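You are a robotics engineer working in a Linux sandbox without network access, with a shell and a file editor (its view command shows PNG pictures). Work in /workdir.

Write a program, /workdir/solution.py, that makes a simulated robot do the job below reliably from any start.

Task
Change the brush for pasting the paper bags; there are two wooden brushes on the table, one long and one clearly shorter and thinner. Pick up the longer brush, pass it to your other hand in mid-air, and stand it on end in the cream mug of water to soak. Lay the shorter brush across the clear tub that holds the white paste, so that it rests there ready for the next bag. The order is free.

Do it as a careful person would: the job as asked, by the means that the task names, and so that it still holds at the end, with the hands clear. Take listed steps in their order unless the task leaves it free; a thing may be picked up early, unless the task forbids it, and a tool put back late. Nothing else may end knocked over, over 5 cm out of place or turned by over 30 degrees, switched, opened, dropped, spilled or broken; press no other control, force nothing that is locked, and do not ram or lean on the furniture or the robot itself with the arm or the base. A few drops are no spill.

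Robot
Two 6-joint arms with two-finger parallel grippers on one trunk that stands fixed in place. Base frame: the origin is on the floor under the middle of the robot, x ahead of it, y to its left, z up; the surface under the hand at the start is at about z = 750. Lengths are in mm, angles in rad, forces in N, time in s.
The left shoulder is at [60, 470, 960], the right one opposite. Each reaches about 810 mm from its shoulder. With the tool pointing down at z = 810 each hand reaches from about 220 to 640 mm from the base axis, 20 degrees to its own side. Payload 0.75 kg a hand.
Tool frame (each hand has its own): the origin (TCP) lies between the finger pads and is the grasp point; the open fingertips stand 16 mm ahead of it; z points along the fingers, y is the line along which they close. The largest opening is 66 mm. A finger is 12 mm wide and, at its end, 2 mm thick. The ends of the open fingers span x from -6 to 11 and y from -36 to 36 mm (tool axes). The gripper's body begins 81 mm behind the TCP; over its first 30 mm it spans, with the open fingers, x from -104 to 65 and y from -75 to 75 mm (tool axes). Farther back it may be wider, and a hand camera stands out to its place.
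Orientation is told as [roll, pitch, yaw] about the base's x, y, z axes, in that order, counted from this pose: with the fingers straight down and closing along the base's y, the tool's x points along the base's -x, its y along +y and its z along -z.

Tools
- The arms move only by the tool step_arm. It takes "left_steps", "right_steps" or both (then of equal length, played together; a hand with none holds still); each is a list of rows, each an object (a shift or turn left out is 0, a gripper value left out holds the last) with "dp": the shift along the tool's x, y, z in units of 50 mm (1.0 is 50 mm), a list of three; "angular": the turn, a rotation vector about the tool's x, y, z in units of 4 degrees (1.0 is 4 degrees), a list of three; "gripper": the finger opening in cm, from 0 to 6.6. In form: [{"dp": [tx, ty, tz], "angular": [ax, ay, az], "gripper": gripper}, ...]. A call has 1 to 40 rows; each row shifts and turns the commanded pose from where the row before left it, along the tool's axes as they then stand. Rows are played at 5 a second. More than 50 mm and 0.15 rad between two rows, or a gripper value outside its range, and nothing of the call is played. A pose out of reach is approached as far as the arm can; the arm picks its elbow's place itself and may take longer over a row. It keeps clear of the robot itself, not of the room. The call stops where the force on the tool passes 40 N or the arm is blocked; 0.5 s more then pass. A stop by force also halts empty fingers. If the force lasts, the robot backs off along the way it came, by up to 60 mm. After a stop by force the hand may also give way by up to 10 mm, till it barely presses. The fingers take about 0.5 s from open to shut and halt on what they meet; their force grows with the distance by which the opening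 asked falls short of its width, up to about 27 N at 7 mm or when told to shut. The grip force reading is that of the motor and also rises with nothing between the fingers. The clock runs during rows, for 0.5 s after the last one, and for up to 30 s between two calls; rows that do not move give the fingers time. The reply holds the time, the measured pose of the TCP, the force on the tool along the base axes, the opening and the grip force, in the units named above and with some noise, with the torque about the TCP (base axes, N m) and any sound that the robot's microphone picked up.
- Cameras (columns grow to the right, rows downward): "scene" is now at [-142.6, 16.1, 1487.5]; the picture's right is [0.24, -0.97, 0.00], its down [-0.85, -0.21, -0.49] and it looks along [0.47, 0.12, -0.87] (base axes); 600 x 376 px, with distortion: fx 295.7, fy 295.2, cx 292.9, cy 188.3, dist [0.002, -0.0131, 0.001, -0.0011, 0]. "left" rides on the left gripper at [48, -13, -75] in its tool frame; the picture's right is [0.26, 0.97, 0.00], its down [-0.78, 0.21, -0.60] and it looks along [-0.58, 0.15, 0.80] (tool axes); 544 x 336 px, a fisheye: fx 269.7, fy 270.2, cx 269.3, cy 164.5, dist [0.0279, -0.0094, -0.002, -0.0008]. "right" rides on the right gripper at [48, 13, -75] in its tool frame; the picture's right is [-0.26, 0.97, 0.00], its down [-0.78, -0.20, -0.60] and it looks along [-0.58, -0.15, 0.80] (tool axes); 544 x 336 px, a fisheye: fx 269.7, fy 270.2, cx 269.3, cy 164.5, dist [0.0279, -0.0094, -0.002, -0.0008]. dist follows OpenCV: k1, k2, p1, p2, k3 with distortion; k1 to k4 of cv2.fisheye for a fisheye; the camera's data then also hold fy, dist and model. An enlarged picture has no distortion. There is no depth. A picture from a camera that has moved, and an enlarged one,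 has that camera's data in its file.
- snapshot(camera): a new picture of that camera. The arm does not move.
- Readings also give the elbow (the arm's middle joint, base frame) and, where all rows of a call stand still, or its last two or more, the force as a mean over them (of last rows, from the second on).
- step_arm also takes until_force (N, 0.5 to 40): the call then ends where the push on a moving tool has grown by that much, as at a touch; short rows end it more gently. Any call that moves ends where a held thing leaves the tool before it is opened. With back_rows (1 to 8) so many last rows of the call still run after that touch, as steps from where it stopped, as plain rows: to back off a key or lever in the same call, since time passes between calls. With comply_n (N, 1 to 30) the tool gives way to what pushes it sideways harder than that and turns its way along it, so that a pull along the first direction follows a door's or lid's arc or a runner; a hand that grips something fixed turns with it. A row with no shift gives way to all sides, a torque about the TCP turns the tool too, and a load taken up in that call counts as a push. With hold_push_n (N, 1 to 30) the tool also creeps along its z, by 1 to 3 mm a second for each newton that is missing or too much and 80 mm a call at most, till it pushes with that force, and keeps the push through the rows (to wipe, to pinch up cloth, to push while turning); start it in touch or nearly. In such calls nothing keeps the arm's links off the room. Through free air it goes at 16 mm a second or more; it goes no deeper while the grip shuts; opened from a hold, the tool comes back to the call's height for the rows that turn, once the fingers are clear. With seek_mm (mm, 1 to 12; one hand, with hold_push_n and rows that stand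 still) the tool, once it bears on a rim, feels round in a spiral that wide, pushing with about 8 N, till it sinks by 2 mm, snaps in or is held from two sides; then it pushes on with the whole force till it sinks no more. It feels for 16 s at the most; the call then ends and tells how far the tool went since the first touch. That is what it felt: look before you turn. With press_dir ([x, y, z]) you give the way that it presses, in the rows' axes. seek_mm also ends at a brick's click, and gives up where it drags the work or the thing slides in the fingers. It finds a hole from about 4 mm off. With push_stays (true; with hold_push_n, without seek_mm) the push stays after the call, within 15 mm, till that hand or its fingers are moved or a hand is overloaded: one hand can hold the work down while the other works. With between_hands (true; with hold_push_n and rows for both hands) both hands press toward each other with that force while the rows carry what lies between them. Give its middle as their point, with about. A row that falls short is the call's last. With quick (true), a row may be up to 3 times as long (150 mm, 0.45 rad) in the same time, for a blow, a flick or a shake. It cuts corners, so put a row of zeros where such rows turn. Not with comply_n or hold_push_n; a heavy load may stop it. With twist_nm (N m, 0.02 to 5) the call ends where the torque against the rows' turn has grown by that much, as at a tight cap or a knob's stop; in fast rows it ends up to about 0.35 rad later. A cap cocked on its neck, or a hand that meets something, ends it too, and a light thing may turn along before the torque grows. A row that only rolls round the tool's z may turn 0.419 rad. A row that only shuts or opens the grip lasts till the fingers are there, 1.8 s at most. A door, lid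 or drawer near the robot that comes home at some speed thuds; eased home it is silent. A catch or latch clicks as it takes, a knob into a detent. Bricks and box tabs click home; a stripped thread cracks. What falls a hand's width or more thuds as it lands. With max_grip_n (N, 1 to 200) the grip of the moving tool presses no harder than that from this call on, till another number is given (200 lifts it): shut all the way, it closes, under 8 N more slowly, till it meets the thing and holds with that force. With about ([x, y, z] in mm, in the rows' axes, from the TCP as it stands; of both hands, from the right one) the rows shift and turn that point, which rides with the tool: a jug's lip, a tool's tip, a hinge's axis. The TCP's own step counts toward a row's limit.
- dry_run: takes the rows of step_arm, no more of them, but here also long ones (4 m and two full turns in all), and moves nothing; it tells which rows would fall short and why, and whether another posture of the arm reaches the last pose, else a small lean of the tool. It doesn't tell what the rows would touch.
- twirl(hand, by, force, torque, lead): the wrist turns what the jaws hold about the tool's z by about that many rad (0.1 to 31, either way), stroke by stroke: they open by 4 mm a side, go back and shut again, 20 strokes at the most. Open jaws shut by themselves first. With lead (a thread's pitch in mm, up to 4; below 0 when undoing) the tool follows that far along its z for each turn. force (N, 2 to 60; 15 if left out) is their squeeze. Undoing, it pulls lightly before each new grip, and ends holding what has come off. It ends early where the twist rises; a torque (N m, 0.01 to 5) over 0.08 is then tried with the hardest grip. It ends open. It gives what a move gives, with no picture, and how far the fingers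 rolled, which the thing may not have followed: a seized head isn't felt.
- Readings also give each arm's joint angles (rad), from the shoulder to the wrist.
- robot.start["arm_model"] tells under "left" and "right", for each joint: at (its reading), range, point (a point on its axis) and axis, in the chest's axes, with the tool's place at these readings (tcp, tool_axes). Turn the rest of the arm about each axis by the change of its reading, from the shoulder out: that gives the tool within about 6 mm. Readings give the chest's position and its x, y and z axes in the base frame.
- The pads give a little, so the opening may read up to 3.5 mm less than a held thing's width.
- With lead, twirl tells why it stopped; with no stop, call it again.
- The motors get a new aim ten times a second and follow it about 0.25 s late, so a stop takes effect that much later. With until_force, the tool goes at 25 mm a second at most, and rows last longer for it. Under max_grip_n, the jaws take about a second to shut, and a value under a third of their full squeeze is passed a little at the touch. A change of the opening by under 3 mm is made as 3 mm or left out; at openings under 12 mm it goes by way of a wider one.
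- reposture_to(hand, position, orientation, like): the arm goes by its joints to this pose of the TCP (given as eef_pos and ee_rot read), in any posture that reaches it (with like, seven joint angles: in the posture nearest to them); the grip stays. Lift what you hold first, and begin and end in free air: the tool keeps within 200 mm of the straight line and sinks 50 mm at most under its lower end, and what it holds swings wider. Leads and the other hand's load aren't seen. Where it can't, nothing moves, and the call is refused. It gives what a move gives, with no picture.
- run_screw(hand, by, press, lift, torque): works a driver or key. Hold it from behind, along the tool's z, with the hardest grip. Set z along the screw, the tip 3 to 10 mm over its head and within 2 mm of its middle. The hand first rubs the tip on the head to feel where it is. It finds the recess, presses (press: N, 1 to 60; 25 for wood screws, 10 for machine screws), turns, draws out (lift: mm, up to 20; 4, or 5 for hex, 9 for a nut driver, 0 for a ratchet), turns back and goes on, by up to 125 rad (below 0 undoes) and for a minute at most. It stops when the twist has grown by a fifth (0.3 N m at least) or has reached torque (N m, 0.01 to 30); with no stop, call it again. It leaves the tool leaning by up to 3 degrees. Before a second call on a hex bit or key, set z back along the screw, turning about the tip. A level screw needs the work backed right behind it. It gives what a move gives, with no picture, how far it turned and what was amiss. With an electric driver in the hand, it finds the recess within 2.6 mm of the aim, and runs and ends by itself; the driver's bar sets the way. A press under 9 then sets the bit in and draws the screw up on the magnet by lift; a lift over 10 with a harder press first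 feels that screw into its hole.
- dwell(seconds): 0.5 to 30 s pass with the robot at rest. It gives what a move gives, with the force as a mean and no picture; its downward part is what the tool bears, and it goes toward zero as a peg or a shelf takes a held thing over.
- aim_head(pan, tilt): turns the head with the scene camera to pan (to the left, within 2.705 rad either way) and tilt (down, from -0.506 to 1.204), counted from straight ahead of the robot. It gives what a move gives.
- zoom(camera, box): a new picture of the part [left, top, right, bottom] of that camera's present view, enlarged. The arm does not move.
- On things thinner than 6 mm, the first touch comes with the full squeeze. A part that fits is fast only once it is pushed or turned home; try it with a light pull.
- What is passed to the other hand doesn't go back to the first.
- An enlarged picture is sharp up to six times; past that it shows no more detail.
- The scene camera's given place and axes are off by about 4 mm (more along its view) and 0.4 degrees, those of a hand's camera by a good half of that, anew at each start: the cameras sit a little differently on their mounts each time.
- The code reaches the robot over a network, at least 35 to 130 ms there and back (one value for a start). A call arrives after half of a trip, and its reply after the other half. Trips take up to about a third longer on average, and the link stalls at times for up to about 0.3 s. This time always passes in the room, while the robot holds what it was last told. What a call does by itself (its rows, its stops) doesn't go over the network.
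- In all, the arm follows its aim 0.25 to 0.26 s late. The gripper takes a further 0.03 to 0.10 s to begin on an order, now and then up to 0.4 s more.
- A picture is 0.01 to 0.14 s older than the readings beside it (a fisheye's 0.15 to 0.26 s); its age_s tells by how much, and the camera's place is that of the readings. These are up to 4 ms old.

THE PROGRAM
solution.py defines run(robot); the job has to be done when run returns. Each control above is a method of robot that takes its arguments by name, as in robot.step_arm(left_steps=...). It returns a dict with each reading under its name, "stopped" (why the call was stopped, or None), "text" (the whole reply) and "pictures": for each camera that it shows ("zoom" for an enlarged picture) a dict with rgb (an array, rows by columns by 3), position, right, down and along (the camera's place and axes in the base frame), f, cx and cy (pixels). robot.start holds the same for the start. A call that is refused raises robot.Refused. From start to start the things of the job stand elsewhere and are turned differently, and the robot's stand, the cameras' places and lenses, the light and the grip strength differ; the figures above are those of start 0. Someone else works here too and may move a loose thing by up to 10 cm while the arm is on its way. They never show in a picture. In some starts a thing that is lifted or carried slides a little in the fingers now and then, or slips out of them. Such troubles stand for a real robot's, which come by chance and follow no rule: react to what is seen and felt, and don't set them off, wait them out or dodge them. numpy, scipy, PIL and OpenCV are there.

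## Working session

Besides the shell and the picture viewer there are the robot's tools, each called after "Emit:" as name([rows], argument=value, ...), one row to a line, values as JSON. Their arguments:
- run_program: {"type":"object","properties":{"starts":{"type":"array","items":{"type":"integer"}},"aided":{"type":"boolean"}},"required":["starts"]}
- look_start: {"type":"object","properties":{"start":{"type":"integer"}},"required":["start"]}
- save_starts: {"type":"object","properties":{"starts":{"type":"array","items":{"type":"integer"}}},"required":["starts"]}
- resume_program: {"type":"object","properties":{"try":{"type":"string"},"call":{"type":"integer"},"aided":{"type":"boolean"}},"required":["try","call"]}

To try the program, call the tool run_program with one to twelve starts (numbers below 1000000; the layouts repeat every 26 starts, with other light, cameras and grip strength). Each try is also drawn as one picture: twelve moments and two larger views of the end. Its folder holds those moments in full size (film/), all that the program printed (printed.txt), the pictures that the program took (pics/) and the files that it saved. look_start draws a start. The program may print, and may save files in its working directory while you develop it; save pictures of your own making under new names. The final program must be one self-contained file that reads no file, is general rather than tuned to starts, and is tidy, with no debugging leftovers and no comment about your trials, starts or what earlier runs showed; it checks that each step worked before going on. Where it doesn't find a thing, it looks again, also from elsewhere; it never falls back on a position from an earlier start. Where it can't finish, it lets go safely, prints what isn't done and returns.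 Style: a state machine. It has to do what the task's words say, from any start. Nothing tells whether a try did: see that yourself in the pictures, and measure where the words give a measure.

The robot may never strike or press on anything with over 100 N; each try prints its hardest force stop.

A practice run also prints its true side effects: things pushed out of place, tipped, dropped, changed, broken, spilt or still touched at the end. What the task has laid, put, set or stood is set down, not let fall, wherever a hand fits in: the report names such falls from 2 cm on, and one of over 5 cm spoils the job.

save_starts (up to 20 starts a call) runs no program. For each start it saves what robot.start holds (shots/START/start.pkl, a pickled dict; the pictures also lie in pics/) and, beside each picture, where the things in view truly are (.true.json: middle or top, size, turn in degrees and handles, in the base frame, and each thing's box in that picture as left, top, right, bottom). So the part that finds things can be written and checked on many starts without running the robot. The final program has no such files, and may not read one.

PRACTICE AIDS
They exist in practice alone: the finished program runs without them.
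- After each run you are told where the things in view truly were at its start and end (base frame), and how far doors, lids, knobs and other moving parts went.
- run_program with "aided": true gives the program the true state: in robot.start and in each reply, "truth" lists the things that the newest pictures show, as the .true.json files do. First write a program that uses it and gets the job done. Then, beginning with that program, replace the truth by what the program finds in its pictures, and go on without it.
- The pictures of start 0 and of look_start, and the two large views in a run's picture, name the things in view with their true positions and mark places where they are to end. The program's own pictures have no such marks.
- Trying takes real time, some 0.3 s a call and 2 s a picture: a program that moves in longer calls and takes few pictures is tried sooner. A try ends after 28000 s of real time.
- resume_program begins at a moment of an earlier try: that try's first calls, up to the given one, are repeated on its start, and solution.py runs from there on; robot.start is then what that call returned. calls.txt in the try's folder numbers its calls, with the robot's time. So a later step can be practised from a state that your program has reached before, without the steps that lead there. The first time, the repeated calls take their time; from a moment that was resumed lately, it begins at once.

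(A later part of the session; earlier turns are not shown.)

```bash
cd /workdir && cat build.sh && ./build.sh && wc -l solution.py src/*.py && cat src/a_base.py src/b_view.py
```

```text
#!/bin/sh
cd /workdir/src
if [ "$1" = final ]; then cat a_base.py b_view.py b_find.py c_plan.py d_rig.py e_job.py | grep -v '#DBG' > ../solution.py
else cat a_base.py b_view.py b_find.py c_plan.py d_rig.py e_job.py x_dbg.py > ../solution.py; fi
python3 -m py_compile ../solution.py && wc -l ../solution.py
1409 ../solution.py
  1409 solution.py
   289 src/a_base.py
   321 src/b_find.py
    95 src/b_view.py
   207 src/c_plan.py
    81 src/d_rig.py
   146 src/e_aided.py
   378 src/e_job.py
    38 src/x_dbg.py
  2964 total
"""Change the pasting brush.

The long brush is picked up, passed to the other hand and stood in the mug; the
narrow one is laid across the paste tub. Lengths are in mm, angles in rad, and
poses are 4 x 4 matrices in the base frame (most functions take stacks of them).
"""
from collections import Counter
from dataclasses import dataclass

import cv2
import numpy as np
from scipy import ndimage
from scipy.optimize import least_squares
from scipy.spatial.transform import Rotation

X, Y, Z = np.eye(3)
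DEG = np.pi / 180
HANDS = ("left", "right")
OTHER = {"left": "right", "right": "left"}

# The things of the job.
TABLE = 750.0
MUG_RIM, MUG_FLOOR = TABLE + 95, TABLE + 7
MUG_RADIUS, MUG_BORE, MUG_HANDLE = 39.0, 35.0, 78.0
TUB_RIM, PASTE_TOP = TABLE + 56, TABLE + 46
TUB_HALF, TUB_CORNER = np.array([89.0, 60.0]), 16.0


@dataclass(frozen=True)
class Kind:
    """A brush. Its frame has the origin at the butt and x towards the bristles."""
    name: str
    length: float
    wood: float
    balance: float
    diameters: tuple  # of the wooden handle, at equal steps from the butt to the ferrule

    def radius(self, s):
        steps = np.linspace(0, self.wood, len(self.diameters))
        return np.interp(s, steps, self.diameters) / 2


LONG = Kind("long brush", 341.0, 280.0, 190.0, (8.4, 9.7, 10.6, 11.3, 12.3, 12.0))
NARROW = Kind("narrow brush", 248.0, 185.0, 135.0, (6.2, 7.2, 8.0, 8.7, 9.6, 9.2))

# The robot.
SHOULDER = {"left": np.array([60.0, 470.0, 960.0]), "right": np.array([60.0, -470.0, 960.0])}
UPPER_ARM, FOREARM, WRIST_TO_TCP, ELBOW_OFFSET = 305.9, 300.0, 200.0, 0.1974
JOINT_LOW = np.array([-2.0, -1.5, 0.7, -2.85, 0.25, -2.9])
JOINT_HIGH = np.array([2.0, 1.17, 2.9, 2.85, 2.05, 2.9])
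PLATE_FRONT, PLATE_BOTTOM, PLATE_TOP = 175.0, 790.0, 831.0
FINGERTIP, WIDE_OPEN = 16.0, 66.0
HAND_CAMERA = np.array([48.0, 0.0, -75.0])
TOOL_DOWN = np.diag([-1.0, 1.0, -1.0])


class Trouble(Exception):
    """A step did not work out."""


# ---------------------------------------------------------------- geometry

def unit(v):
    return v / np.maximum(np.linalg.norm(v, axis=-1, keepdims=True), 1e-9)


def dot(a, b):
    return np.sum(a * b, axis=-1)


def heading(angle):
    return np.stack([np.cos(angle), np.sin(angle), np.zeros_like(angle)], axis=-1)


def scaled(amount, v):
    return np.asarray(amount, float)[..., None] * v


def pose_of(rotation, origin):
    origin = np.asarray(origin, float)
    pose = np.zeros(np.broadcast_shapes(rotation.shape[:-2], origin.shape[:-1]) + (4, 4))
    pose[..., :3, :3], pose[..., :3, 3], pose[..., 3, 3] = rotation, origin, 1
    return pose


def shift(offset):
    return pose_of(np.eye(3), offset)


def turn(axis, angle):
    angle = np.asarray(angle, float)[..., None, None]
    skew = np.cross(np.eye(3), axis)
    return pose_of(np.eye(3) + np.sin(angle) * skew + (1 - np.cos(angle)) * skew @ skew, np.zeros(3))


def frame(origin, x, z_hint=-Z):
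    """The pose with this x axis whose z axis is nearest to z_hint."""
    x = unit(x)
    y = unit(np.cross(z_hint, x))
    return pose_of(np.stack(np.broadcast_arrays(x, y, np.cross(x, y)), axis=-1), origin)


def inverse(pose):
    rotation = np.swapaxes(pose[..., :3, :3], -1, -2)
    return pose_of(rotation, -(rotation @ pose[..., :3, 3:])[..., 0])


def place(pose):
    return pose[..., :3, 3]


def axis_of(pose, index=0):
    return pose[..., :3, index]


def along(brush, s):
    """The point of a brush at s from its butt."""
    return place(brush) + scaled(s, axis_of(brush))


def carry(pose, points):
    return points @ np.swapaxes(pose[..., :3, :3], -1, -2) + place(pose)[..., None, :]


def twist(a, b):
    """The rotation vector from pose a to pose b, in a's axes."""
    return Rotation.from_matrix(a[:3, :3].T @ b[:3, :3]).as_rotvec()


def gap(a, b):
    return np.linalg.norm(place(a) - place(b), axis=-1)


def between(a, b, shares):
    """Poses on the straight way from a to b."""
    rotations = a[:3, :3] @ Rotation.from_rotvec(scaled(shares, twist(a, b))).as_matrix()
    return pose_of(rotations, place(a) + scaled(shares, place(b) - place(a)))


def combinations(*options):
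    return [grid.ravel() for grid in np.meshgrid(*options, indexing="ij")]


# ---------------------------------------------------------------- arm model

def solve_joints(hand, pose):
    """The joint angles for a pose of the TCP, with the elbow up and the wrist bent forward."""
    wrist = place(pose) - WRIST_TO_TCP * axis_of(pose, 2) - SHOULDER[hand]
    waist = np.arctan2(wrist[..., 1], wrist[..., 0])
    cosine = (dot(wrist, wrist) - UPPER_ARM ** 2 - FOREARM ** 2) / (2 * UPPER_ARM * FOREARM)
    bend = np.arccos(np.clip(cosine, -1, 1))
    upper = (np.arctan2(np.hypot(wrist[..., 0], wrist[..., 1]), wrist[..., 2])
             - np.arctan2(FOREARM * np.sin(bend), UPPER_ARM + FOREARM * np.cos(bend)))
    rest = turn(Y, -upper - bend) @ turn(Z, -waist) @ pose
    return np.stack([waist, upper - ELBOW_OFFSET, bend + ELBOW_OFFSET,
                     np.arctan2(rest[..., 1, 2], rest[..., 0, 2]),
                     np.arccos(np.clip(rest[..., 2, 2], -1, 1)),
                     np.arctan2(rest[..., 2, 1], -rest[..., 2, 0])], axis=-1)


def links(hand, joints):
    """The elbow, the wrist and the TCP's pose at these joint angles."""
    q = np.moveaxis(joints, -1, 0)
    upper = shift(SHOULDER[hand]) @ turn(Z, q[0]) @ turn(Y, q[1] + ELBOW_OFFSET)
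    elbow = upper @ shift(UPPER_ARM * Z) @ turn(Y, q[2] - ELBOW_OFFSET)
    wrist = elbow @ shift(FOREARM * Z) @ turn(Z, q[3]) @ turn(Y, q[4]) @ turn(Z, q[5])
    return place(elbow), place(wrist), wrist @ shift(WRIST_TO_TCP * Z)


def strain(joints):
    """A cost that grows towards the joints' limits, the stretched arm and the straight wrist."""
    room = np.minimum(joints - JOINT_LOW, JOINT_HIGH - joints)
    cost = np.sum(np.clip(1 - room / np.array([0.3, 0.2, 0.35, 0.4, 0.35, 0.35]), 0, None) ** 2, -1)
    return np.where(room.min(-1) < 0, np.inf, 3 * cost)


FINGER_BALLS = np.array([[2, 1, 3, 7], [-3, 4, -13, 8], [7, 4, -13, 8], [-10, 7, -30, 10],
                         [14, 7, -30, 10], [-15, 8, -52, 11], [18, 8, -52, 11]], float)
BODY_BALLS = np.array([[x, y, -86, 15] for x in (-15, 15) for y in (-62, -31, 0, 31, 62)]
                      + [[-82, 0, -95, 30], [-45, 0, -100, 20], [50, 0, -76, 20],
                         [-10, 0, -120, 32], [0, 0, -160, 35]], float)


def tool_balls(opening):
    """Balls (x, y, z, radius) that fill the gripper, in the tool frame."""
    finger = FINGER_BALLS + [0, opening / 2, 0, 0]
    return np.concatenate([finger, finger * [1, -1, 1, 1], BODY_BALLS])


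def brush_balls(kind, brush):
    points = carry(brush, scaled(np.linspace(0, kind.length, 20), X))
    return np.concatenate([points, np.full(points.shape[:-1] + (1,), 5.0)], axis=-1)


def arm_balls(hand, joints, tool):
    """Balls that fill the arm and what is given in its tool frame, in the base frame."""
    elbow, wrist, tcp = links(hand, joints)
    elbow, wrist = elbow[..., None, :], wrist[..., None, :]
    shares = np.linspace(0, 1, 7)[:, None]
    points = np.concatenate([carry(tcp, tool[..., :3]), wrist + shares * (elbow - wrist),
                             elbow + shares[1:3] * (SHOULDER[hand] - elbow)], axis=-2)
    radii = np.concatenate([np.broadcast_to(tool[..., 3], points.shape[:-2] + tool.shape[-2:-1]),
                            np.full(points.shape[:-2] + (9,), 45.0)], axis=-1)
    return np.concatenate([points, radii[..., None]], axis=-1)


# ---------------------------------------------------------------- obstacles
# An obstacle is a function that gives the distance of points from it.

def outside(*excess):
    excess = np.stack(excess, axis=-1)
    return np.linalg.norm(np.maximum(excess, 0), axis=-1) + np.minimum(excess.max(-1), 0)


def table_top(points):
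    return points[..., 2] - TABLE


def base_plate(points):
    height = np.maximum(points[..., 2] - PLATE_TOP, PLATE_BOTTOM - points[..., 2])
    return outside(points[..., 0] - PLATE_FRONT, height)


def post(centre, radius, top):
    return lambda p: outside(np.linalg.norm(p[..., :2] - centre[:2], axis=-1) - radius, p[..., 2] - top)


def heap(balls):
    return lambda p: np.min([np.linalg.norm(p - ball[:3], axis=-1) - ball[3] for ball in balls], axis=0)


def rod(kind, brush):
    def distance(points):
        s = np.clip(dot(points - place(brush), axis_of(brush)), 0, kind.length)
        return np.linalg.norm(points - along(brush, s), axis=-1) - 6
    return distance


def beyond_rim(tub, points):
    """How far points lie outside the tub's outline, seen from above."""
    x, y = np.moveaxis(np.abs((points - place(tub)) @ tub[:3, :2]) - TUB_HALF + TUB_CORNER, -1, 0)
    return outside(x, y) - TUB_CORNER


def ground(tub, points):
    """The height of what lies under points: the table, the tub's rim or the paste."""
    beyond = beyond_rim(tub, points)
    return np.select([beyond > 3, beyond > -9], [TABLE, TUB_RIM], PASTE_TOP)


def tub_body(tub):
    def distance(points):
        beyond, z = beyond_rim(tub, points), points[..., 2]
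        return np.minimum(outside(np.abs(beyond + 4) - 4, z - TUB_RIM), outside(beyond, z - PASTE_TOP))
    return distance


def mug_body(mug, handle_ways):
    """A mug is told by the middle of its rim."""
    handles = [post(mug + 58 * way, MUG_HANDLE - 60, MUG_RIM - 8) for way in handle_ways]
    parts = [post(mug, MUG_RADIUS + 2, MUG_RIM)] + handles
    return lambda points: np.min([part(points) for part in parts], axis=0)


FIXTURES = [table_top, base_plate] + [post(SHOULDER[hand], radius, top) for hand in HANDS
                                      for radius, top in ((112, 865), (70, 1000))]


def clearances(balls, obstacles):
    return np.stack([np.min(obstacle(balls[..., :3]) - balls[..., 3], axis=-1)
                     for obstacle in obstacles], axis=-1)


def crowding(balls, obstacles, wanted=20.0):
    """A cost that grows as the balls come near an obstacle, and is infinite within one."""
    room = clearances(balls, obstacles)
    cost = np.sum(np.clip(1 - room / wanted, 0, None) ** 2, axis=-1)
    return np.where(room.min(-1) < 0, np.inf, 3 * cost)


def awkwardness(hand, poses, tool, obstacles, wanted=20.0):
    """The cost of each of a stack of poses; tool holds the same balls for all, or a set for each."""
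    joints = solve_joints(hand, poses)
    cost = strain(joints)
    free = np.isfinite(cost)
    balls = arm_balls(hand, joints[free], tool if tool.ndim == 2 else tool[free])
    cost[free] += crowding(balls, obstacles, wanted)
    return cost


# ---------------------------------------------------------------- pictures

def tints(rgb):
    """How red and how yellow colours are, whatever their brightness."""
    logs = np.log(rgb + 6.0)
    return logs[..., 0] - logs[..., 1], logs[..., 1] - logs[..., 2]


def colour_cast(rgb):
    """The factors by which a camera tints white and grey things."""
    red, yellow = tints(rgb)
    neutral = (np.abs(red) < 0.2) & (np.abs(yellow) < 0.2) & (rgb[..., 1] > 90) & (rgb.max(-1) < 245)
    if neutral.mean() < 0.02:
        return np.ones(3)
    return np.exp([np.median(red[neutral]), 0, -np.median(yellow[neutral])])


def developed(rgb, cast):
    """A picture without its colour cast, and with the colour restored that bright places lose."""
    plain = (rgb + 25 * (rgb / 255) ** 6) / cast
    red, green, blue = np.moveaxis(plain, -1, 0)
    plain[..., 0] = np.where(rgb[..., 0] > 248, np.maximum(red, green * (green / (blue + 1)) ** 0.6), red)
    return cv2.GaussianBlur(plain.astype(np.float32), (0, 0), 0.6)


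def within(value, low, high, soft):
    return np.clip(np.minimum(value - low, high - value) / soft + 0.5, 0, 1)


def looks_like(rgb, hues, strengths):
    red, yellow = tints(rgb)
    return (within(np.arctan2(yellow, red) / DEG, *hues, 6) * within(np.hypot(red, yellow), *strengths, 0.04)
            * within(rgb[..., 0], 35, np.inf, 15))


def wooden(rgb):
    return looks_like(rgb, (47, 69), (0.25, 0.56))


def creamy(rgb):
    return looks_like(rgb, (44, 95), (0.08, 0.30))


class View:
    """A picture with the camera that took it."""

    def __init__(self, picture, cast):
        self.rgb = developed(picture["rgb"], cast)
        self.eye = np.asarray(picture["position"], float)
        self.axes = np.array([picture["right"], picture["down"], picture["along"]], float)
        self.focal = np.array([picture["f"], picture.get("fy", picture["f"])])
        self.centre = np.array([picture["cx"], picture["cy"]])
        self.fisheye = picture["dist"] if picture.get("model") == "fisheye" else None

    def pixels(self, points):
        local = (points - self.eye) @ self.axes.T
        off_axis, depth = np.linalg.norm(local[..., :2], axis=-1) + 1e-9, local[..., 2]
        if self.fisheye is None:
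            scale = 1 / np.maximum(depth, 1e-3)
        else:
            angle = np.minimum(np.arctan2(off_axis, depth), 1.4)
            scale = angle * np.polyval([*self.fisheye[::-1], 1], angle ** 2) / off_axis
        return scaled(scale, local[..., :2]) * self.focal + self.centre

    def colours(self, points):
        """What the picture shows at these points; black where they are outside it."""
        pixels = self.pixels(points).astype(np.float32).reshape(-1, points.shape[-2], 2)
        parts = [cv2.remap(self.rgb, pixels[i:i + 30000], None, cv2.INTER_LINEAR)
                 for i in range(0, len(pixels), 30000)]
        return np.concatenate(parts).reshape(points.shape)

    def at_height(self, rays, z):
        return self.eye + scaled((z - self.eye[2]) / rays[..., 2], rays)


def stitched(pictures):
    """One picture from enlarged parts of the same view."""
    focal = max(part["f"] for part in pictures)
    corners = np.array([(np.array([(0, 0), part["rgb"].shape[1::-1]]) - [part["cx"], part["cy"]]) * focal / part["f"]
                        for part in pictures])
    centre = -corners.min((0, 1))
    width, height = (corners.max((0, 1)) + centre).astype(int)
    rgb = np.zeros((height, width, 3), np.uint8)
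    for part, (origin, _) in zip(pictures, corners + centre):
        scale = focal / part["f"]
        cv2.warpAffine(np.ascontiguousarray(part["rgb"]), np.array([[scale, 0, origin[0]], [0, scale, origin[1]]]),
                       (width, height), rgb, cv2.INTER_LINEAR, cv2.BORDER_TRANSPARENT)
    return dict(pictures[0], rgb=rgb, f=focal, cx=centre[0], cy=centre[1])


def level_grid(middle, reach, step):
    """Points round middle at its height, with x along the first index and y along the second."""
    offsets = [np.arange(-half, half + step / 2, step) for half in np.broadcast_to(reach, 2)]
    return middle + np.stack(np.meshgrid(*offsets, [0.0], indexing="ij"), axis=-1)[:, :, 0]
```

```bash
cd /workdir && cat src/b_find.py
```

```text
# ---------------------------------------------------------------- finding the mug and the tub

ROUND = heading(np.arange(0, 360, 10) * DEG)
RESTING_LEAN = 34 * DEG


def best_spot(spots, scores):
    best = np.unravel_index(np.argmax(scores), scores.shape)
    return spots[best], scores[best]


def lightness(view, points):
    return np.log(view.colours(points).mean(-1) + 10)


def find_mug(view, middle, reach):
    """The middle of the mug's rim, or None. The body is a cream patch, the rim a light ring."""
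    spots = level_grid(np.r_[middle[:2], MUG_RIM], reach, 8.0)
    body = np.concatenate([28 * ROUND[::4] - depth * Z for depth in (0, 55, 85)])
    spot, share = best_spot(spots, creamy(view.colours(spots[..., None, :] + body)).mean(-1))
    spots = level_grid(spot, 30, 1.0)
    inner, rim, outer = [lightness(view, spots[..., None, :] + radius * ROUND)
                         for radius in (MUG_BORE - 3, MUG_BORE + 2, MUG_RADIUS + 3)]
    spot, ring = best_spot(spots, np.clip(np.minimum(rim - inner, np.abs(rim - outer)) / 0.12, 0, 1).mean(-1))
    dbg(f"    mug share {share:.2f} ring {ring:.2f}")  #DBG
    return spot if share > 0.4 and ring > 0.45 else None


def handle_ways(view, mug):
    """The directions in which the mug's handle may stick out; the body can hide some."""
    arch = [mug + reach * ROUND - depth * Z for reach, depth in ((52, 17), (64, 23), (72, 36), (70, 52), (58, 68))]
    red, yellow = tints(view.colours(np.stack(arch, axis=1)))
    share = (within(red, -0.1, 0.27, 0.05) * within(yellow, 0.04, 0.35, 0.03)).mean(-1)
    return ROUND[share > min(0.7, share.max() - 0.1)]


def tub_outline():
    """Points round the tub's rim in its own frame, and the outward direction at each."""
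    angles = np.arange(0, 360, 5) * DEG
    rays = heading(angles) * np.r_[TUB_HALF, 0]
    points = rays / np.max(np.abs(rays[:, :2]) / TUB_HALF, axis=1, keepdims=True)
    core = np.clip(points, -np.r_[TUB_HALF - TUB_CORNER, 0], np.r_[TUB_HALF - TUB_CORNER, 0])
    normals = unit(points - core)
    return core + TUB_CORNER * normals, normals


def find_tub(view, middle, reach):
    """The tub's frame, on the middle of its rim, or None. It is an outline round lumpy white paste."""
    step, margin = 1.5, 80
    spots = level_grid(np.r_[middle[:2], TUB_RIM], np.add(reach, margin * step), step)
    rgb = view.colours(spots)
    light = np.log(rgb.mean(-1) + 10)
    slope = sum(part * ndimage.gaussian_filter(light, 0.8, order) for part, order in ((1, (1, 0)), (1j, (0, 1))))
    edges = ndimage.gaussian_filter(slope ** 2 / (np.abs(slope) ** 2 + 0.02 ** 2), 1.0)
    bare = looks_like(rgb, (10, 43), (0.33, 1.0))
    pale = ndimage.minimum_filter(within(np.hypot(*tints(rgb)), -1, 0.15, 0.05) * (rgb[..., 1] > 60), 5)
    paste = ndimage.uniform_filter(pale * within(np.abs(slope), 0.006, np.inf, 0.006), 50)
    cells = np.argwhere(ndimage.maximum_filter(paste, 25)[margin:-margin:2, margin:-margin:2] > 0.3) * 2 + margin
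    if not len(cells):
        return None

    def values(image, offsets):
        rows, columns = np.round(offsets[:, :2] / step).astype(int).T
        return image.ravel()[(cells @ [image.shape[1], 1])[:, None] + rows * image.shape[1] + columns]

    best, best_score = None, 0.0
    for yaw in np.arange(0, 180, 3) * DEG:
        points, normals = [carry(turn(Z, yaw), part) for part in tub_outline()]
        facing = (normals[:, 0] - 1j * normals[:, 1]) ** 2
        scores = ((values(edges, points) * facing).real + values(bare, points + 6 * normals) / 2
                  - values(bare, points - 4 * normals)).mean(-1) * np.minimum(paste[tuple(cells.T)] / 0.3, 1)
        cell, score = best_spot(cells, scores)
        if score > best_score:
            best, best_score = shift(spots[tuple(cell)]) @ turn(Z, yaw), score
            note = paste[tuple(cell)], len(cells)  #DBG
    dbg(f"    tub score {best_score:.2f} paste {note[0]:.2f} {note[1]}")  #DBG
    return best if best_score > 0.4 else None


# ---------------------------------------------------------------- finding the brushes

@dataclass
class Trace:
    """A wooden handle in a picture, as rays from the camera."""
    sides: np.ndarray  # along its two edges
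    ends: np.ndarray
    whole: np.ndarray  # for each end: the wood stops there, it is not just hidden
    tufts: np.ndarray  # for each end: how clearly a ferrule goes on from it

    def flipped(self):
        return Trace(self.sides[::-1], self.ends[::-1], self.whole[::-1], self.tufts[::-1])


def facing(view, line):
    """The same line with its y axis across the line of sight."""
    return frame(place(line), axis_of(line), place(line) - view.eye)


def strip(view, line, s, t):
    return view.colours(along(line, s)[:, None] + scaled(t, axis_of(line, 1)))


def seek_handle(view, line, s, pivot, reach, swing):
    """The line of the clearest wooden stripe over the stretch s that passes within reach at the pivot."""
    line, half = facing(view, line), 130
    core = ndimage.uniform_filter1d(wooden(strip(view, line, s, np.arange(-half, half + 1.0))), 7, axis=1)
    stripe = core - np.maximum(np.roll(core, 13, 1), np.roll(core, -13, 1))
    offset, slope = combinations(np.arange(-reach, reach + 1.0), np.arange(-swing, swing + 1e-6, 0.01))
    columns = np.clip(np.round(offset[:, None] + slope[:, None] * (s - pivot)).astype(int) + half, 0, 2 * half)
    best = np.argmax(stripe[np.arange(len(s)), columns].mean(-1) * (1 - 0.3 * (offset / reach) ** 2))
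    return line @ shift([pivot, offset[best], 0]) @ turn(Z, np.arctan(slope[best])) @ shift(-pivot * X)


def runs(mask):
    return np.flatnonzero(np.diff(np.r_[0, mask.astype(int), 0])).reshape(-1, 2)


def covers(lanes):
    """Where something in front lies over the middle one of three lanes and on beside it."""
    return lanes[:, 1] & (lanes[:, 0] | lanes[:, 2])


def trace_handle(view, line, first, last):
    """The handle that lies on a line between first and last, or None."""
    s, t = np.arange(first - 60, last + 60.0), np.arange(-16, 16.1, 0.25)
    middle = len(t) // 2
    rgb = ndimage.uniform_filter1d(strip(view, line, s, t), 3, axis=0)
    wood = wooden(rgb)
    present = (wood[:, middle - 8:middle + 9].mean(1) > 0.4) & (s >= first) & (s <= last)
    present = ndimage.binary_opening(present, np.ones(5))
    if present.sum() < 25:
        return None
    lanes = ndimage.uniform_filter1d(rgb, 9, axis=1)[:, [middle - 44, middle, middle + 44]]
    dark = covers((lanes[..., 0] < 0.45 * np.median(lanes[present, 1, 0])) & (tints(lanes)[0] < 0.25))
    joined = ndimage.binary_closing(present | dark, np.ones(14))
    start, stop = max(runs(joined), key=lambda run: present[run[0]:run[1]].sum())
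    rows = start + np.flatnonzero(present[start:stop])
    if len(rows) < 25:
        return None

    contrast = np.linalg.norm(ndimage.gaussian_filter1d(rgb, 1.5, axis=1, order=1), axis=-1)
    sides = []
    for row in rows[2:-2:3]:
        band = max(runs(ndimage.binary_closing(wood[row] > 0.4, np.ones(7))),
                   key=lambda run: min(run[1], middle + 12) - max(run[0], middle - 12), default=(0, 0))
        if 6 <= band[0] and band[1] <= len(t) - 6:
            edges = [edge - 6 + np.argmax(contrast[row, edge - 6:edge + 6]) for edge in band]
            sides.append(along(line, s[row]) + scaled(t[edges], axis_of(line, 1)))
    if len(sides) < 6:
        return None

    hidden = dark | covers(creamy(lanes) > 0.5) | (looks_like(lanes[:, 1], (44, 95), (0.2, 0.6)) > 0.5)
    stands_out = np.linalg.norm(np.diff(np.log(lanes + 10), axis=1), axis=-1).min(1)
    tuft = np.clip(stands_out / 0.3, 0, 1) * within(tints(lanes[:, 1])[0], -1, 0.25, 0.1)
    beyond = np.array([rows[0] - np.arange(3, 50), rows[-1] + np.arange(3, 50)])
    return Trace(unit(np.swapaxes(sides, 0, 1) - view.eye), unit(along(line, s[rows[[0, -1]]]) - view.eye),
                 hidden[beyond[:, :20]].mean(1) < 0.4, tuft[beyond].mean(1))


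def passing(eye, rays, brush):
    """Where rays pass a brush: how far along it, how far aside, how far away, and at what angle."""
    direction, offset = axis_of(brush), place(brush) - eye
    cosine, normal = rays @ direction, np.cross(direction, rays)
    sine = np.linalg.norm(normal, axis=-1)
    s = (cosine * (rays @ offset) - offset @ direction) / sine ** 2
    return s, normal @ offset / sine, rays @ offset + s * cosine, np.arctan2(sine, cosine)


def fit_brush(view, trace, kind, guess, pivot, slack, swing):
    """The pose that explains a trace best, and its misfit.

    The guess is trusted within slack (mm along the guess's axes) at the pivot and within swing in direction.
    """
    def posed(change):
        return (guess @ shift(pivot * X + change[:3]) @ turn(Z, change[3]) @ turn(Y, change[4]) @ shift(-pivot * X))

    def errors(change):
        brush = posed(change)
        s, aside, distance, _ = passing(view.eye, trace.sides, brush)
        sides = ([[-1], [1]] * aside - kind.radius(s)) / distance * view.focal[0] - change[5]
        sides = sides / (1 + (sides / 2) ** 2) ** 0.25 * 6 / np.sqrt(sides.size)
        s, _, distance, angle = passing(view.eye, trace.ends, brush)
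        ends = np.array([0, kind.wood])
        bulge = kind.radius(ends) / np.tan(angle)
        overshoot = s - ends - [-abs(bulge[0]), bulge[1]]
        overshoot = np.where(trace.whole, overshoot, [min(overshoot[0], 0), max(overshoot[1], 0)])
        ends = overshoot / (1.5 + 1.5 * distance / view.focal[0] / np.sin(angle))
        return np.r_[sides.ravel(), ends / (1 + (ends / 3) ** 2) ** 0.25,
                     change[:3] / slack, change[3:5] / swing, change[5] / 0.5]

    result = least_squares(errors, np.zeros(6), x_scale=[5, 5, 5, 0.03, 0.03, 0.5], max_nfev=30)
    DBG['bias'] = result.x[5]  #DBG
    return posed(result.x), 2 * result.cost


def measure_brush(view, kind, guess, pivot, slack, swing):
    """The pose of a brush that is expected near the guess, or None."""
    dbg_guess(kind.name, guess, pivot, slack, swing)  #DBG
    line = seek_handle(view, guess, np.arange(0, kind.wood, 3.0), pivot, 45, 0.5)
    trace = trace_handle(view, line, -70, kind.wood + 150)
    if trace is None:
        return None
    brush, misfit = fit_brush(view, trace, kind, guess, pivot, slack, swing)
    dbg(f"    measure n{trace.sides.shape[1]} whole{trace.whole.astype(int)} misfit {misfit:.1f} bias {DBG['bias']:.2f}", 'd', (along(brush, pivot) - along(guess, pivot)) @ guess[:3, :3], 'a', np.degrees(axis_of(brush) @ guess[:3, 1:3]))  #DBG
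    DBG['trace'] = trace  #DBG
    return brush if misfit < 90 else None


def find_handles(view, middle, reach):
    """Traces of the longest wooden stripes in a stretch of the table."""
    spots = level_grid(np.r_[middle[:2], TABLE + 30], reach, 1.5)
    points = spots[ndimage.binary_opening(wooden(view.colours(spots)) > 0.5, np.ones((3, 3)))]
    normals, traces = heading(np.arange(180) * DEG), []
    while len(points) > 60 and len(traces) < 5:
        offsets = np.round((points - middle) @ normals.T / 2).astype(int) + 500
        votes = ndimage.uniform_filter1d([np.bincount(row, minlength=1000) for row in offsets.T], 5, axis=1)
        index, offset = np.unravel_index(np.argmax(votes), votes.shape)
        near = np.abs(offsets[:, index] - offset) <= 5
        line = frame(np.median(points[near], axis=0), np.cross(Z, normals[index]))
        line = seek_handle(view, line, np.arange(-150, 150, 2.0), 0.0, 10, 0.1)
        traces.append(trace_handle(view, line, -320, 320))
        points = points[~near]
    return [trace for trace in traces if trace]


def resting_pose(view, trace, kind, tub):
    """How a brush must lie on the table or the tub to give this trace, butt first, and the misfit."""
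    heights = np.arange(TABLE + 5, TABLE + 130, 4.0)
    butt, end = [view.at_height(ray, z) for ray, z in zip(trace.ends, combinations(heights, heights))]
    direction, missing = unit(end - butt), kind.wood - np.linalg.norm(end - butt, axis=-1)
    share = 0.5 + (int(trace.whole[1]) - int(trace.whole[0])) / 2
    brush = frame(butt - scaled(share * missing, direction), direction)
    s = np.linspace(0, kind.length, 60)
    points = carry(brush, scaled(s, X))
    room = points[..., 2] - 5 - ground(tub, points)
    room = np.where(ground(tub, points) == PASTE_TOP, room - np.clip(room, -20, 0), room)
    misfit = ((room[:, s < kind.balance].min(1) / 4) ** 2 + (room[:, s > kind.balance].min(1) / 4) ** 2
              + (np.where(trace.whole.all(), missing, np.minimum(missing, 0)) / (0.025 * kind.wood)) ** 2
              + (np.maximum(missing - 70, 0) / 6) ** 2 + 3 * np.minimum(np.abs(direction[:, 2]) / 0.1, 1))
    return brush[np.argmin(misfit)], misfit.min()


def find_standing(view, mug):
    """The pose of the long brush if it leans in the mug, or None."""
    towards, veer, lean = combinations(np.arange(0, 360, 3) * DEG, np.arange(-18, 19, 6) * DEG,
                                       np.arange(16, 41, 2) * DEG)
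    up = scaled(np.sin(lean), heading(towards + veer)) + scaled(np.cos(lean), Z)
    rest = mug + (MUG_BORE - 7) * heading(towards)
    shaft = rest[:, None] + np.arange(0, 160, 8.0)[:, None] * up[:, None]
    scores = wooden(view.colours(shaft)).mean(-1)
    best = np.argmax(scores - np.abs(veer) / 5 - np.abs(lean - RESTING_LEAN) / 5)
    tip = rest[best] - up[best] * (MUG_RIM - MUG_FLOOR) / up[best, 2]
    dbg(f"    standing score {scores[best]:.2f} towards {towards[best]/DEG:.0f} veer {veer[best]/DEG:.0f} lean {lean[best]/DEG:.0f}")  #DBG
    return frame(tip + LONG.length * up[best], -up[best], X) if scores[best] > 0.6 else None


def find_lying(view, middle, reach, tub, standing):
    """The poses of the lying brushes that a picture shows, by kind."""
    options = []
    for number, found in enumerate(find_handles(view, middle, reach)):
        if standing is not None and np.abs(passing(view.eye, found.sides, standing)[1]).mean() < 20:
            continue
        for kind in (LONG, NARROW) if standing is None else (NARROW,):
            for trace in (found, found.flipped()):
                brush, misfit = resting_pose(view, trace, kind, tub)
                misfit += fit_brush(view, trace, kind, brush, kind.wood / 2, 10.0, 3 * DEG)[1]
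                misfit += 8 * (1 + trace.tufts[0] - trace.tufts[1]) + 6 * np.sum(~trace.whole)
                if misfit < 70: dbg(f"    handle {number} {kind.name} n{trace.sides.shape[1]} whole{trace.whole.astype(int)} tufts{trace.tufts} misfit {misfit:.1f} bias {DBG['bias']:.2f}", dbg_brush(brush, kind))  #DBG
                options.append((misfit, number, kind, brush))
    brushes, used = {}, set()
    for misfit, number, kind, brush in sorted(options, key=lambda option: option[0]):
        if misfit < 45 and kind not in brushes and number not in used:
            brushes[kind] = brush
            used.add(number)
    return brushes


def lies_across(tub, brush):
    """Whether the narrow brush rests level on the rim, balanced over the tub, with both ends beyond it."""
    points = along(brush, np.array([0, NARROW.balance, NARROW.length]))
    butt, balance, tip = beyond_rim(tub, points)
    return np.all(np.abs(points[:, 2] - TUB_RIM - 5) < 14) and min(butt, tip) > 5 and balance < -12


class Eyes:
    """Takes the pictures."""

    def __init__(self, robot):
        self.robot, pictures = robot, robot.start["pictures"]
        self.casts = {camera: colour_cast(picture["rgb"]) for camera, picture in pictures.items()}
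        self.scene = pictures["scene"]
        self.size = np.array(self.scene["rgb"].shape[1::-1])

    @property
    def eye(self):
        return np.asarray(self.scene["position"], float)

    def enlarged(self, middle, width):
        half = self.size / 2 * min(width / self.size[0], 1)
        middle = np.clip(middle, half, self.size - half)
        reply = self.robot.zoom(camera="scene", box=[int(edge) for edge in np.r_[middle - half, middle + half]])
        dbg_pic("zoom", reply)  #DBG
        picture = reply["pictures"]["zoom"]
        self.scene = dict(self.scene, **{key: picture[key] for key in ("position", "right", "down", "along")})
        return picture

    def overview(self):
        parts = [self.enlarged(self.size / 2 + (right, down), 206) for right in (-100, 100) for down in (-85, 40)]
        return View(stitched(parts), self.casts["scene"])

    def close_up(self, *points):
        pixels = View(self.scene, 1.0).pixels(np.vstack(points))
        low, high = pixels.min(0) - 8, pixels.max(0) + 8
        width = max(100, *(high - low) * self.size[0] / self.size)
        return View(self.enlarged((low + high) / 2, width), self.casts["scene"])

    def from_hand(self, hand):
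        reply = self.robot.snapshot(camera=hand)
        dbg_pic(hand, reply)  #DBG
        return View(reply["pictures"][hand], self.casts[hand])
```

```bash
cd /workdir && cat src/c_plan.py src/d_rig.py
```

```text
# ---------------------------------------------------------------- planning
# A grip is the pose of a brush in the tool frame.

PICK_OPENING, RELEASE_OPENING = 38.0, 24.0
HOVER = 65.0
GRIP_SPACING = 70.0
LEAN = 28 * DEG


@dataclass
class Plan:
    hand: str
    pose: np.ndarray
    grip: np.ndarray
    cost: float


def make_grip(s, side, slant, depth):
    """The brush crosses the fingers at s, depth ahead of the TCP, its bristles towards side * x."""
    direction = scaled(side * np.cos(slant), X) + scaled(np.sin(slant), Z)
    return frame(scaled(depth, Z) - scaled(s, direction), direction, Z)


def grip_of(pose, brush):
    grip = inverse(pose) @ brush
    return frame(place(grip), axis_of(grip), Z)


def held_at(grip):
    """How far from its butt the fingers hold a brush."""
    return -grip[..., 0, 3] / grip[..., 0, 0]


def backed_off(poses, distance=HOVER):
    return poses @ shift(-distance * Z)


def raised(poses, height):
    return shift(height * Z) @ poses


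def cheapest(hand, poses, grips, costs):
    best = np.argmin(costs)
    return Plan(hand, poses[best], np.broadcast_to(grips, poses.shape)[best], costs[best])


def pick_options(hand, kind, brush, tub, obstacles, best_at):
    """Poses, grips and costs for taking a lying brush, best at best_at from its butt."""
    s, side, slant, roll = combinations(np.arange(25, kind.wood - 5, 10.0), (-1, 1),
                                        np.arange(-30, 31, 15) * DEG, np.arange(-60, 61, 4) * DEG)
    points = along(brush, s)
    on_table = points[:, 2] < TABLE + 15
    room = points[:, 2] - ground(tub, points) - 6 * ~on_table
    grips = make_grip(s, side, slant, np.clip(FINGERTIP - room, -5, FINGERTIP - 5))
    poses = frame(place(brush), axis_of(brush)) @ turn(X, roll) @ inverse(grips)
    costs = ((roll / np.where(on_table, 13 * DEG, 30 * DEG)) ** 2 + (slant / (25 * DEG)) ** 2
             + np.sqrt(1 + ((s - best_at) / 15) ** 2) + 0.7 * (side > 0) + 2 * (beyond_rim(tub, points) < 0))
    costs += fingers_cost(hand, poses, obstacles) + fingers_cost(hand, backed_off(poses), obstacles) / 2
    return poses, grips, costs


def fingers_cost(hand, poses, obstacles):
    """The awkwardness of poses in which the open fingertips may touch the table."""
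    obstacles = [obstacle for obstacle in obstacles if obstacle is not table_top]
    return awkwardness(hand, poses, tool_balls(PICK_OPENING), obstacles + [lambda p: table_top(p) + 12], 12.0)


def receiving_grip(grip):
    s = held_at(grip)
    return make_grip(s + GRIP_SPACING if s < 115 else min(s - GRIP_SPACING, 110), -1, 0.0, -7.0)


def plan_meeting(giver, grip, joints, spot, obstacles):
    """Where the giver offers the long brush, near spot, and where the other hand takes it."""
    taker, taken = OTHER[giver], receiving_grip(grip)
    x, y, z, yaw, roll = combinations(np.arange(320, 521, 40), np.arange(-160, 161, 40), (TABLE + 180, TABLE + 215),
                                      np.r_[-45:46:15, 135:226:15] * DEG, np.arange(45, 86, 20) * DEG)
    direction = heading(yaw)
    brush = frame(np.stack([x, y, z], -1) - held_at(taken) * direction, direction)
    inward = np.sign(direction[:, 0]) * (-1 if giver == "left" else 1)
    offer = brush @ turn(X, inward * roll) @ inverse(grip)
    take = brush @ turn(X, inward * (roll - 135 * DEG)) @ inverse(taken)
    tool = tool_balls(WIDE_OPEN)
    costs = crowding(brush_balls(LONG, brush), obstacles, 50.0)
    for hand, poses in ((giver, offer), (taker, take)):
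        costs += awkwardness(hand, poses, tool, obstacles, 35.0) + strain(solve_joints(hand, backed_off(poses, 90)))
    costs += (dot(*[along(brush, LONG.balance)[:, :2] - spot[:2]] * 2) / 150 ** 2 + (z - TABLE) / 100
              + np.linalg.norm(solve_joints(giver, offer) - joints, axis=-1) / 2)
    return cheapest(giver, offer, grip, costs), cheapest(taker, take, taken, costs)


def in_mug(mug, towards, lean):
    """The long brush with its bristles on the mug's floor, leaning evenly across the middle."""
    direction = -np.sin(lean) * towards - np.cos(lean) * Z
    tip = mug + (MUG_RIM - MUG_FLOOR) * (-Z - np.tan(lean) / 2 * towards)
    return frame(tip - LONG.length * direction, direction, towards)


def over_mug(brush, mug, height):
    """The brush moved so that its bristles are this high over the middle of the mug."""
    return shift(mug + height * Z - along(brush, LONG.length)) @ brush


def blocked_view(balls, eye, targets):
    """The share of the targets that the balls hide from the eye."""
    rays = unit(targets - eye)
    offsets = balls[..., None, :3] - eye
    miss = np.linalg.norm(np.cross(offsets, rays[..., None, :, :]), axis=-1)
    nearer = np.linalg.norm(offsets, axis=-1) < np.linalg.norm(targets - eye, axis=-1)[..., None, :]
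    return np.any((miss < balls[..., None, 3] + 6) & nearer, axis=-2).mean(-1)


def plan_stand(hand, grip, mug, obstacles, eye, joints=None, keep_free=None):
    """The pose that leans the long brush in the mug, out of the way of the balls keep_free."""
    towards, roll = combinations(np.arange(0, 360, 15) * DEG, np.arange(0, 360, 10) * DEG)
    brush = in_mug(mug, heading(towards), LEAN)
    hovering = over_mug(brush, mug, 50)
    poses, above = [b @ turn(X, roll) @ inverse(grip) for b in (brush, hovering)]
    tool = tool_balls(WIDE_OPEN)
    costs = (awkwardness(hand, poses, tool, obstacles, 30.0) + awkwardness(hand, above, tool, obstacles)
             + awkwardness(hand, backed_off(poses, 80), tool, obstacles, 30.0) / 2)
    free = np.isfinite(costs)
    targets = np.concatenate([carry(hovering[free], scaled(np.linspace(170, LONG.length, 6), X)),
                              np.broadcast_to(mug, (free.sum(), 2, 3))], axis=1)
    costs[free] += 10 * blocked_view(arm_balls(hand, solve_joints(hand, above[free]), tool), eye, targets)
    foreshortening = dot(axis_of(brush), unit(mug - eye))
    costs += 150 * (foreshortening - foreshortening.clip(0.55, 0.8)) ** 2
    costs += 6 * np.clip(axis_of(poses, 2)[:, 2], 0, None) ** 2
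    if joints is not None:
        costs += np.linalg.norm(solve_joints(hand, above) - joints, axis=-1) / 2
    if keep_free is not None:
        resting = brush_balls(LONG, in_mug(mug, heading(towards), RESTING_LEAN))
        costs += 10 * np.clip(1 - clearances(resting, [heap(keep_free)])[:, 0] / 110, 0, None) ** 2
    return cheapest(hand, poses, grip, costs)


def plan_lay(hand, grip, tub, obstacles):
    """The pose that lays the narrow brush across the tub."""
    yaw, flip, roll, aside = combinations(np.arange(-45, 46, 15) * DEG, (-90 * DEG, 90 * DEG),
                                          np.arange(-45, 46, 7.5) * DEG, (-20.0, 0.0, 20.0))
    direction = axis_of(tub @ turn(Z, yaw + flip))
    middle = along(tub, aside * (np.abs(yaw) < 20 * DEG)) + NARROW.radius(NARROW.balance) * Z
    poses = frame(middle - NARROW.balance * direction, direction) @ turn(X, roll) @ inverse(grip)
    tool = tool_balls(RELEASE_OPENING)
    costs = (awkwardness(hand, poses, tool, obstacles) + awkwardness(hand, raised(poses, HOVER), tool, obstacles)
             + (yaw / (40 * DEG)) ** 2 + (roll / (25 * DEG)) ** 2 + (aside / 30) ** 2)
    return cheapest(hand, poses, grip, costs)


def best_pair(hand, options, sequel):
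    """The pick that goes best with what follows it, and that sequel; each way round is weighed."""
    poses, grips, costs = options
    picks = [cheapest(hand, poses, grips, np.where(grips[:, 0, 0] * side > 0, costs, np.inf)) for side in (-1, 1)]
    return min([(pick, sequel(pick.grip)) for pick in picks if np.isfinite(pick.cost)], key=total_cost, default=None)


def total_cost(plans):
    return np.inf if plans is None else sum(plan.cost for plan in plans)


def plan_look(hand, spot, obstacles):
    """A pose from which the hand's camera sees the table round a spot, between the open fingers."""
    yaw, roll, pitch = combinations(np.arange(-180, 180, 15) * DEG, np.arange(-20, 21, 10) * DEG,
                                    np.arange(-30, 11, 10) * DEG)
    rotation = turn(Z, yaw) @ pose_of(TOOL_DOWN, np.zeros(3)) @ turn(X, roll) @ turn(Y, -pitch)
    poses = shift(spot) @ rotation @ shift([70, 0, -200])
    sight = unit(carry(poses, HAND_CAMERA[None])[:, 0] - spot)
    costs = (awkwardness(hand, poses, tool_balls(WIDE_OPEN), obstacles, 40.0) + 3 * np.cos(yaw) ** 2
             + dot(*[sight - unit(Z + 0.15 * X)] * 2) / 0.2 ** 2)
    return cheapest(hand, poses, np.eye(4), costs)


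def plan_put_back(hand, grip, brush, obstacles):
    poses = frame(place(brush), axis_of(brush)) @ turn(X, np.arange(-60, 61, 5) * DEG) @ inverse(grip)
    return cheapest(hand, poses, grip, fingers_cost(hand, poses, obstacles) + 5 * axis_of(poses, 2)[:, 2])


def plan_route(hand, start, goal, tool, obstacles):
    """Poses on a free way from start to goal, or None. Joints move evenly between waypoints."""
    first, last = solve_joints(hand, start), solve_joints(hand, goal)
    ends = clearances(arm_balls(hand, np.array([first, last]), tool), obstacles)
    needed = np.minimum(ends.min(0) - 2, 25)
    lifts = [[solve_joints(hand, raised(pose, height)) for height in (0, 50, 110)] for pose in (start, goal)]
    detours = [[a, b] for a in lifts[0] for b in lifts[1]]
    random = np.random.default_rng(0)
    spread = np.array([0.4, 0.4, 0.4, 0.6, 0.4, 0.8])
    for _ in range(150):
        via = np.clip((first + last) / 2 + spread * random.normal(size=6), JOINT_LOW, JOINT_HIGH)
        detours.append([lifts[0][random.integers(3)], via, lifts[1][random.integers(3)]])
    best, best_cost = None, np.inf
    for detour in detours:
        waypoints = np.array([first] + detour + [last])
        steps = np.linalg.norm(np.diff(waypoints, axis=0) * [2, 2, 1.5, 0.7, 1, 0.7], axis=1)
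        if steps.sum() >= best_cost:
            continue
        marks = np.r_[0, np.cumsum(steps)]
        samples = np.linspace(0, marks[-1], int(marks[-1] / 0.04) + 2)
        joints = np.stack([np.interp(samples, marks, q) for q in waypoints.T], axis=-1)
        if np.any(joints < np.minimum(JOINT_LOW, first) - 1e-6) or np.any(joints > np.maximum(JOINT_HIGH, first) + 1e-6):
            continue
        room = clearances(arm_balls(hand, joints, tool), obstacles).min(0)
        cost = steps.sum() + np.sum(np.clip(np.minimum(ends.min(0), 50) - room, 0, None)) / 25
        if np.all(room >= needed) and cost < best_cost:
            best, best_cost = joints, cost
    return None if best is None else links(hand, best)[2]


# ---------------------------------------------------------------- motion

class Rig:
    """Moves the arms. The joints are soft, so every move starts from the measured pose."""

    def __init__(self, robot):
        self.robot, self.reading = robot, robot.start
        self.held = {}  # by hand: the kind of brush and the grip on it

    def pose(self, hand):
        rotation = Rotation.from_euler("xyz", self.reading[hand + "_ee_rot"]).as_matrix()
        return pose_of(rotation @ TOOL_DOWN, self.reading[hand + "_eef_pos"])

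    def joints(self, hand):
        return solve_joints(hand, self.pose(hand))

    def opening(self, hand):
        return self.reading[hand + "_width"]

    def grips_something(self, hand):
        return 2.0 < self.opening(hand) < 15.0

    def tool(self, hand):
        """Balls that fill the gripper and what it holds."""
        balls = tool_balls(self.opening(hand))
        return np.concatenate([balls, brush_balls(*self.held[hand])]) if hand in self.held else balls

    def play(self, hand, rows, **options):
        try:
            self.reading = self.robot.step_arm(**{hand + "_steps": rows}, **options)
        except self.robot.Refused as refusal:
            raise Trouble(f"a move of the {hand} arm was refused: {refusal}") from None
        dbg_move(self, hand, rows)  #DBG
        for holder in list(self.held):
            if not self.grips_something(holder):
                raise Trouble(f"the {self.held.pop(holder)[0].name} slipped out of the {holder} hand")
        if self.reading["stopped"] and not options:
            raise Trouble(f"the {hand} arm stopped: {self.reading['stopped']}")

    def set_opening(self, hand, *openings):
        self.play(hand, [{"gripper": opening / 10} for opening in openings] + [{}])

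    def grasp(self, hand, kind, grip):
        self.set_opening(hand, 0)
        if not self.grips_something(hand):
            raise Trouble(f"the {hand} hand missed the {kind.name}")
        self.held[hand] = kind, grip

    def release(self, hand, opening):
        """Open the fingers step by step."""
        del self.held[hand]
        self.set_opening(hand, 16, *np.arange(16, opening, 8), opening, opening)

    def follow(self, hand, poses, pace):
        """Go through the poses, gently at both ends, by at most pace mm a row."""
        sizes = [max(gap(a, b), 280 * np.linalg.norm(twist(a, b))) for a, b in zip(poses, poses[1:])]
        marks = np.r_[0, np.cumsum(sizes)]
        count = int(marks[-1] / pace) + 3
        if count > 39 and len(poses) > 2:
            self.follow(hand, poses[:len(poses) // 2 + 1], pace)
            return self.follow(hand, poses[len(poses) // 2:], pace)
        count = min(count, 39)
        speeds = np.minimum(np.minimum(np.arange(count), np.arange(count)[::-1]) + 1, 3)
        indices = np.interp(np.r_[0, np.cumsum(speeds)] / speeds.sum() * marks[-1], marks, np.arange(len(poses)))
        stops = [between(poses[i], poses[i + 1], np.array([index - i]))[0]
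                 for index, i in zip(indices, np.minimum(indices.astype(int), len(poses) - 2))]
        self.play(hand, [{"dp": list(place(inverse(a) @ b) / 50), "angular": list(twist(a, b) / (4 * DEG))}
                         for a, b in zip(stops, stops[1:])] + [{}])

    def move(self, hand, goal, pace=20.0):
        self.follow(hand, [self.pose(hand), goal], pace)

    def settle(self, hand, goal, tolerance=3.0, tries=4):
        """Move, and correct the pose until it is read within the tolerance."""
        for _ in range(tries):
            pose = self.pose(hand)
            if gap(pose, goal) < tolerance and np.linalg.norm(twist(pose, goal)) < 0.6 * DEG * tolerance:
                return
            self.move(hand, goal, 15.0)
```

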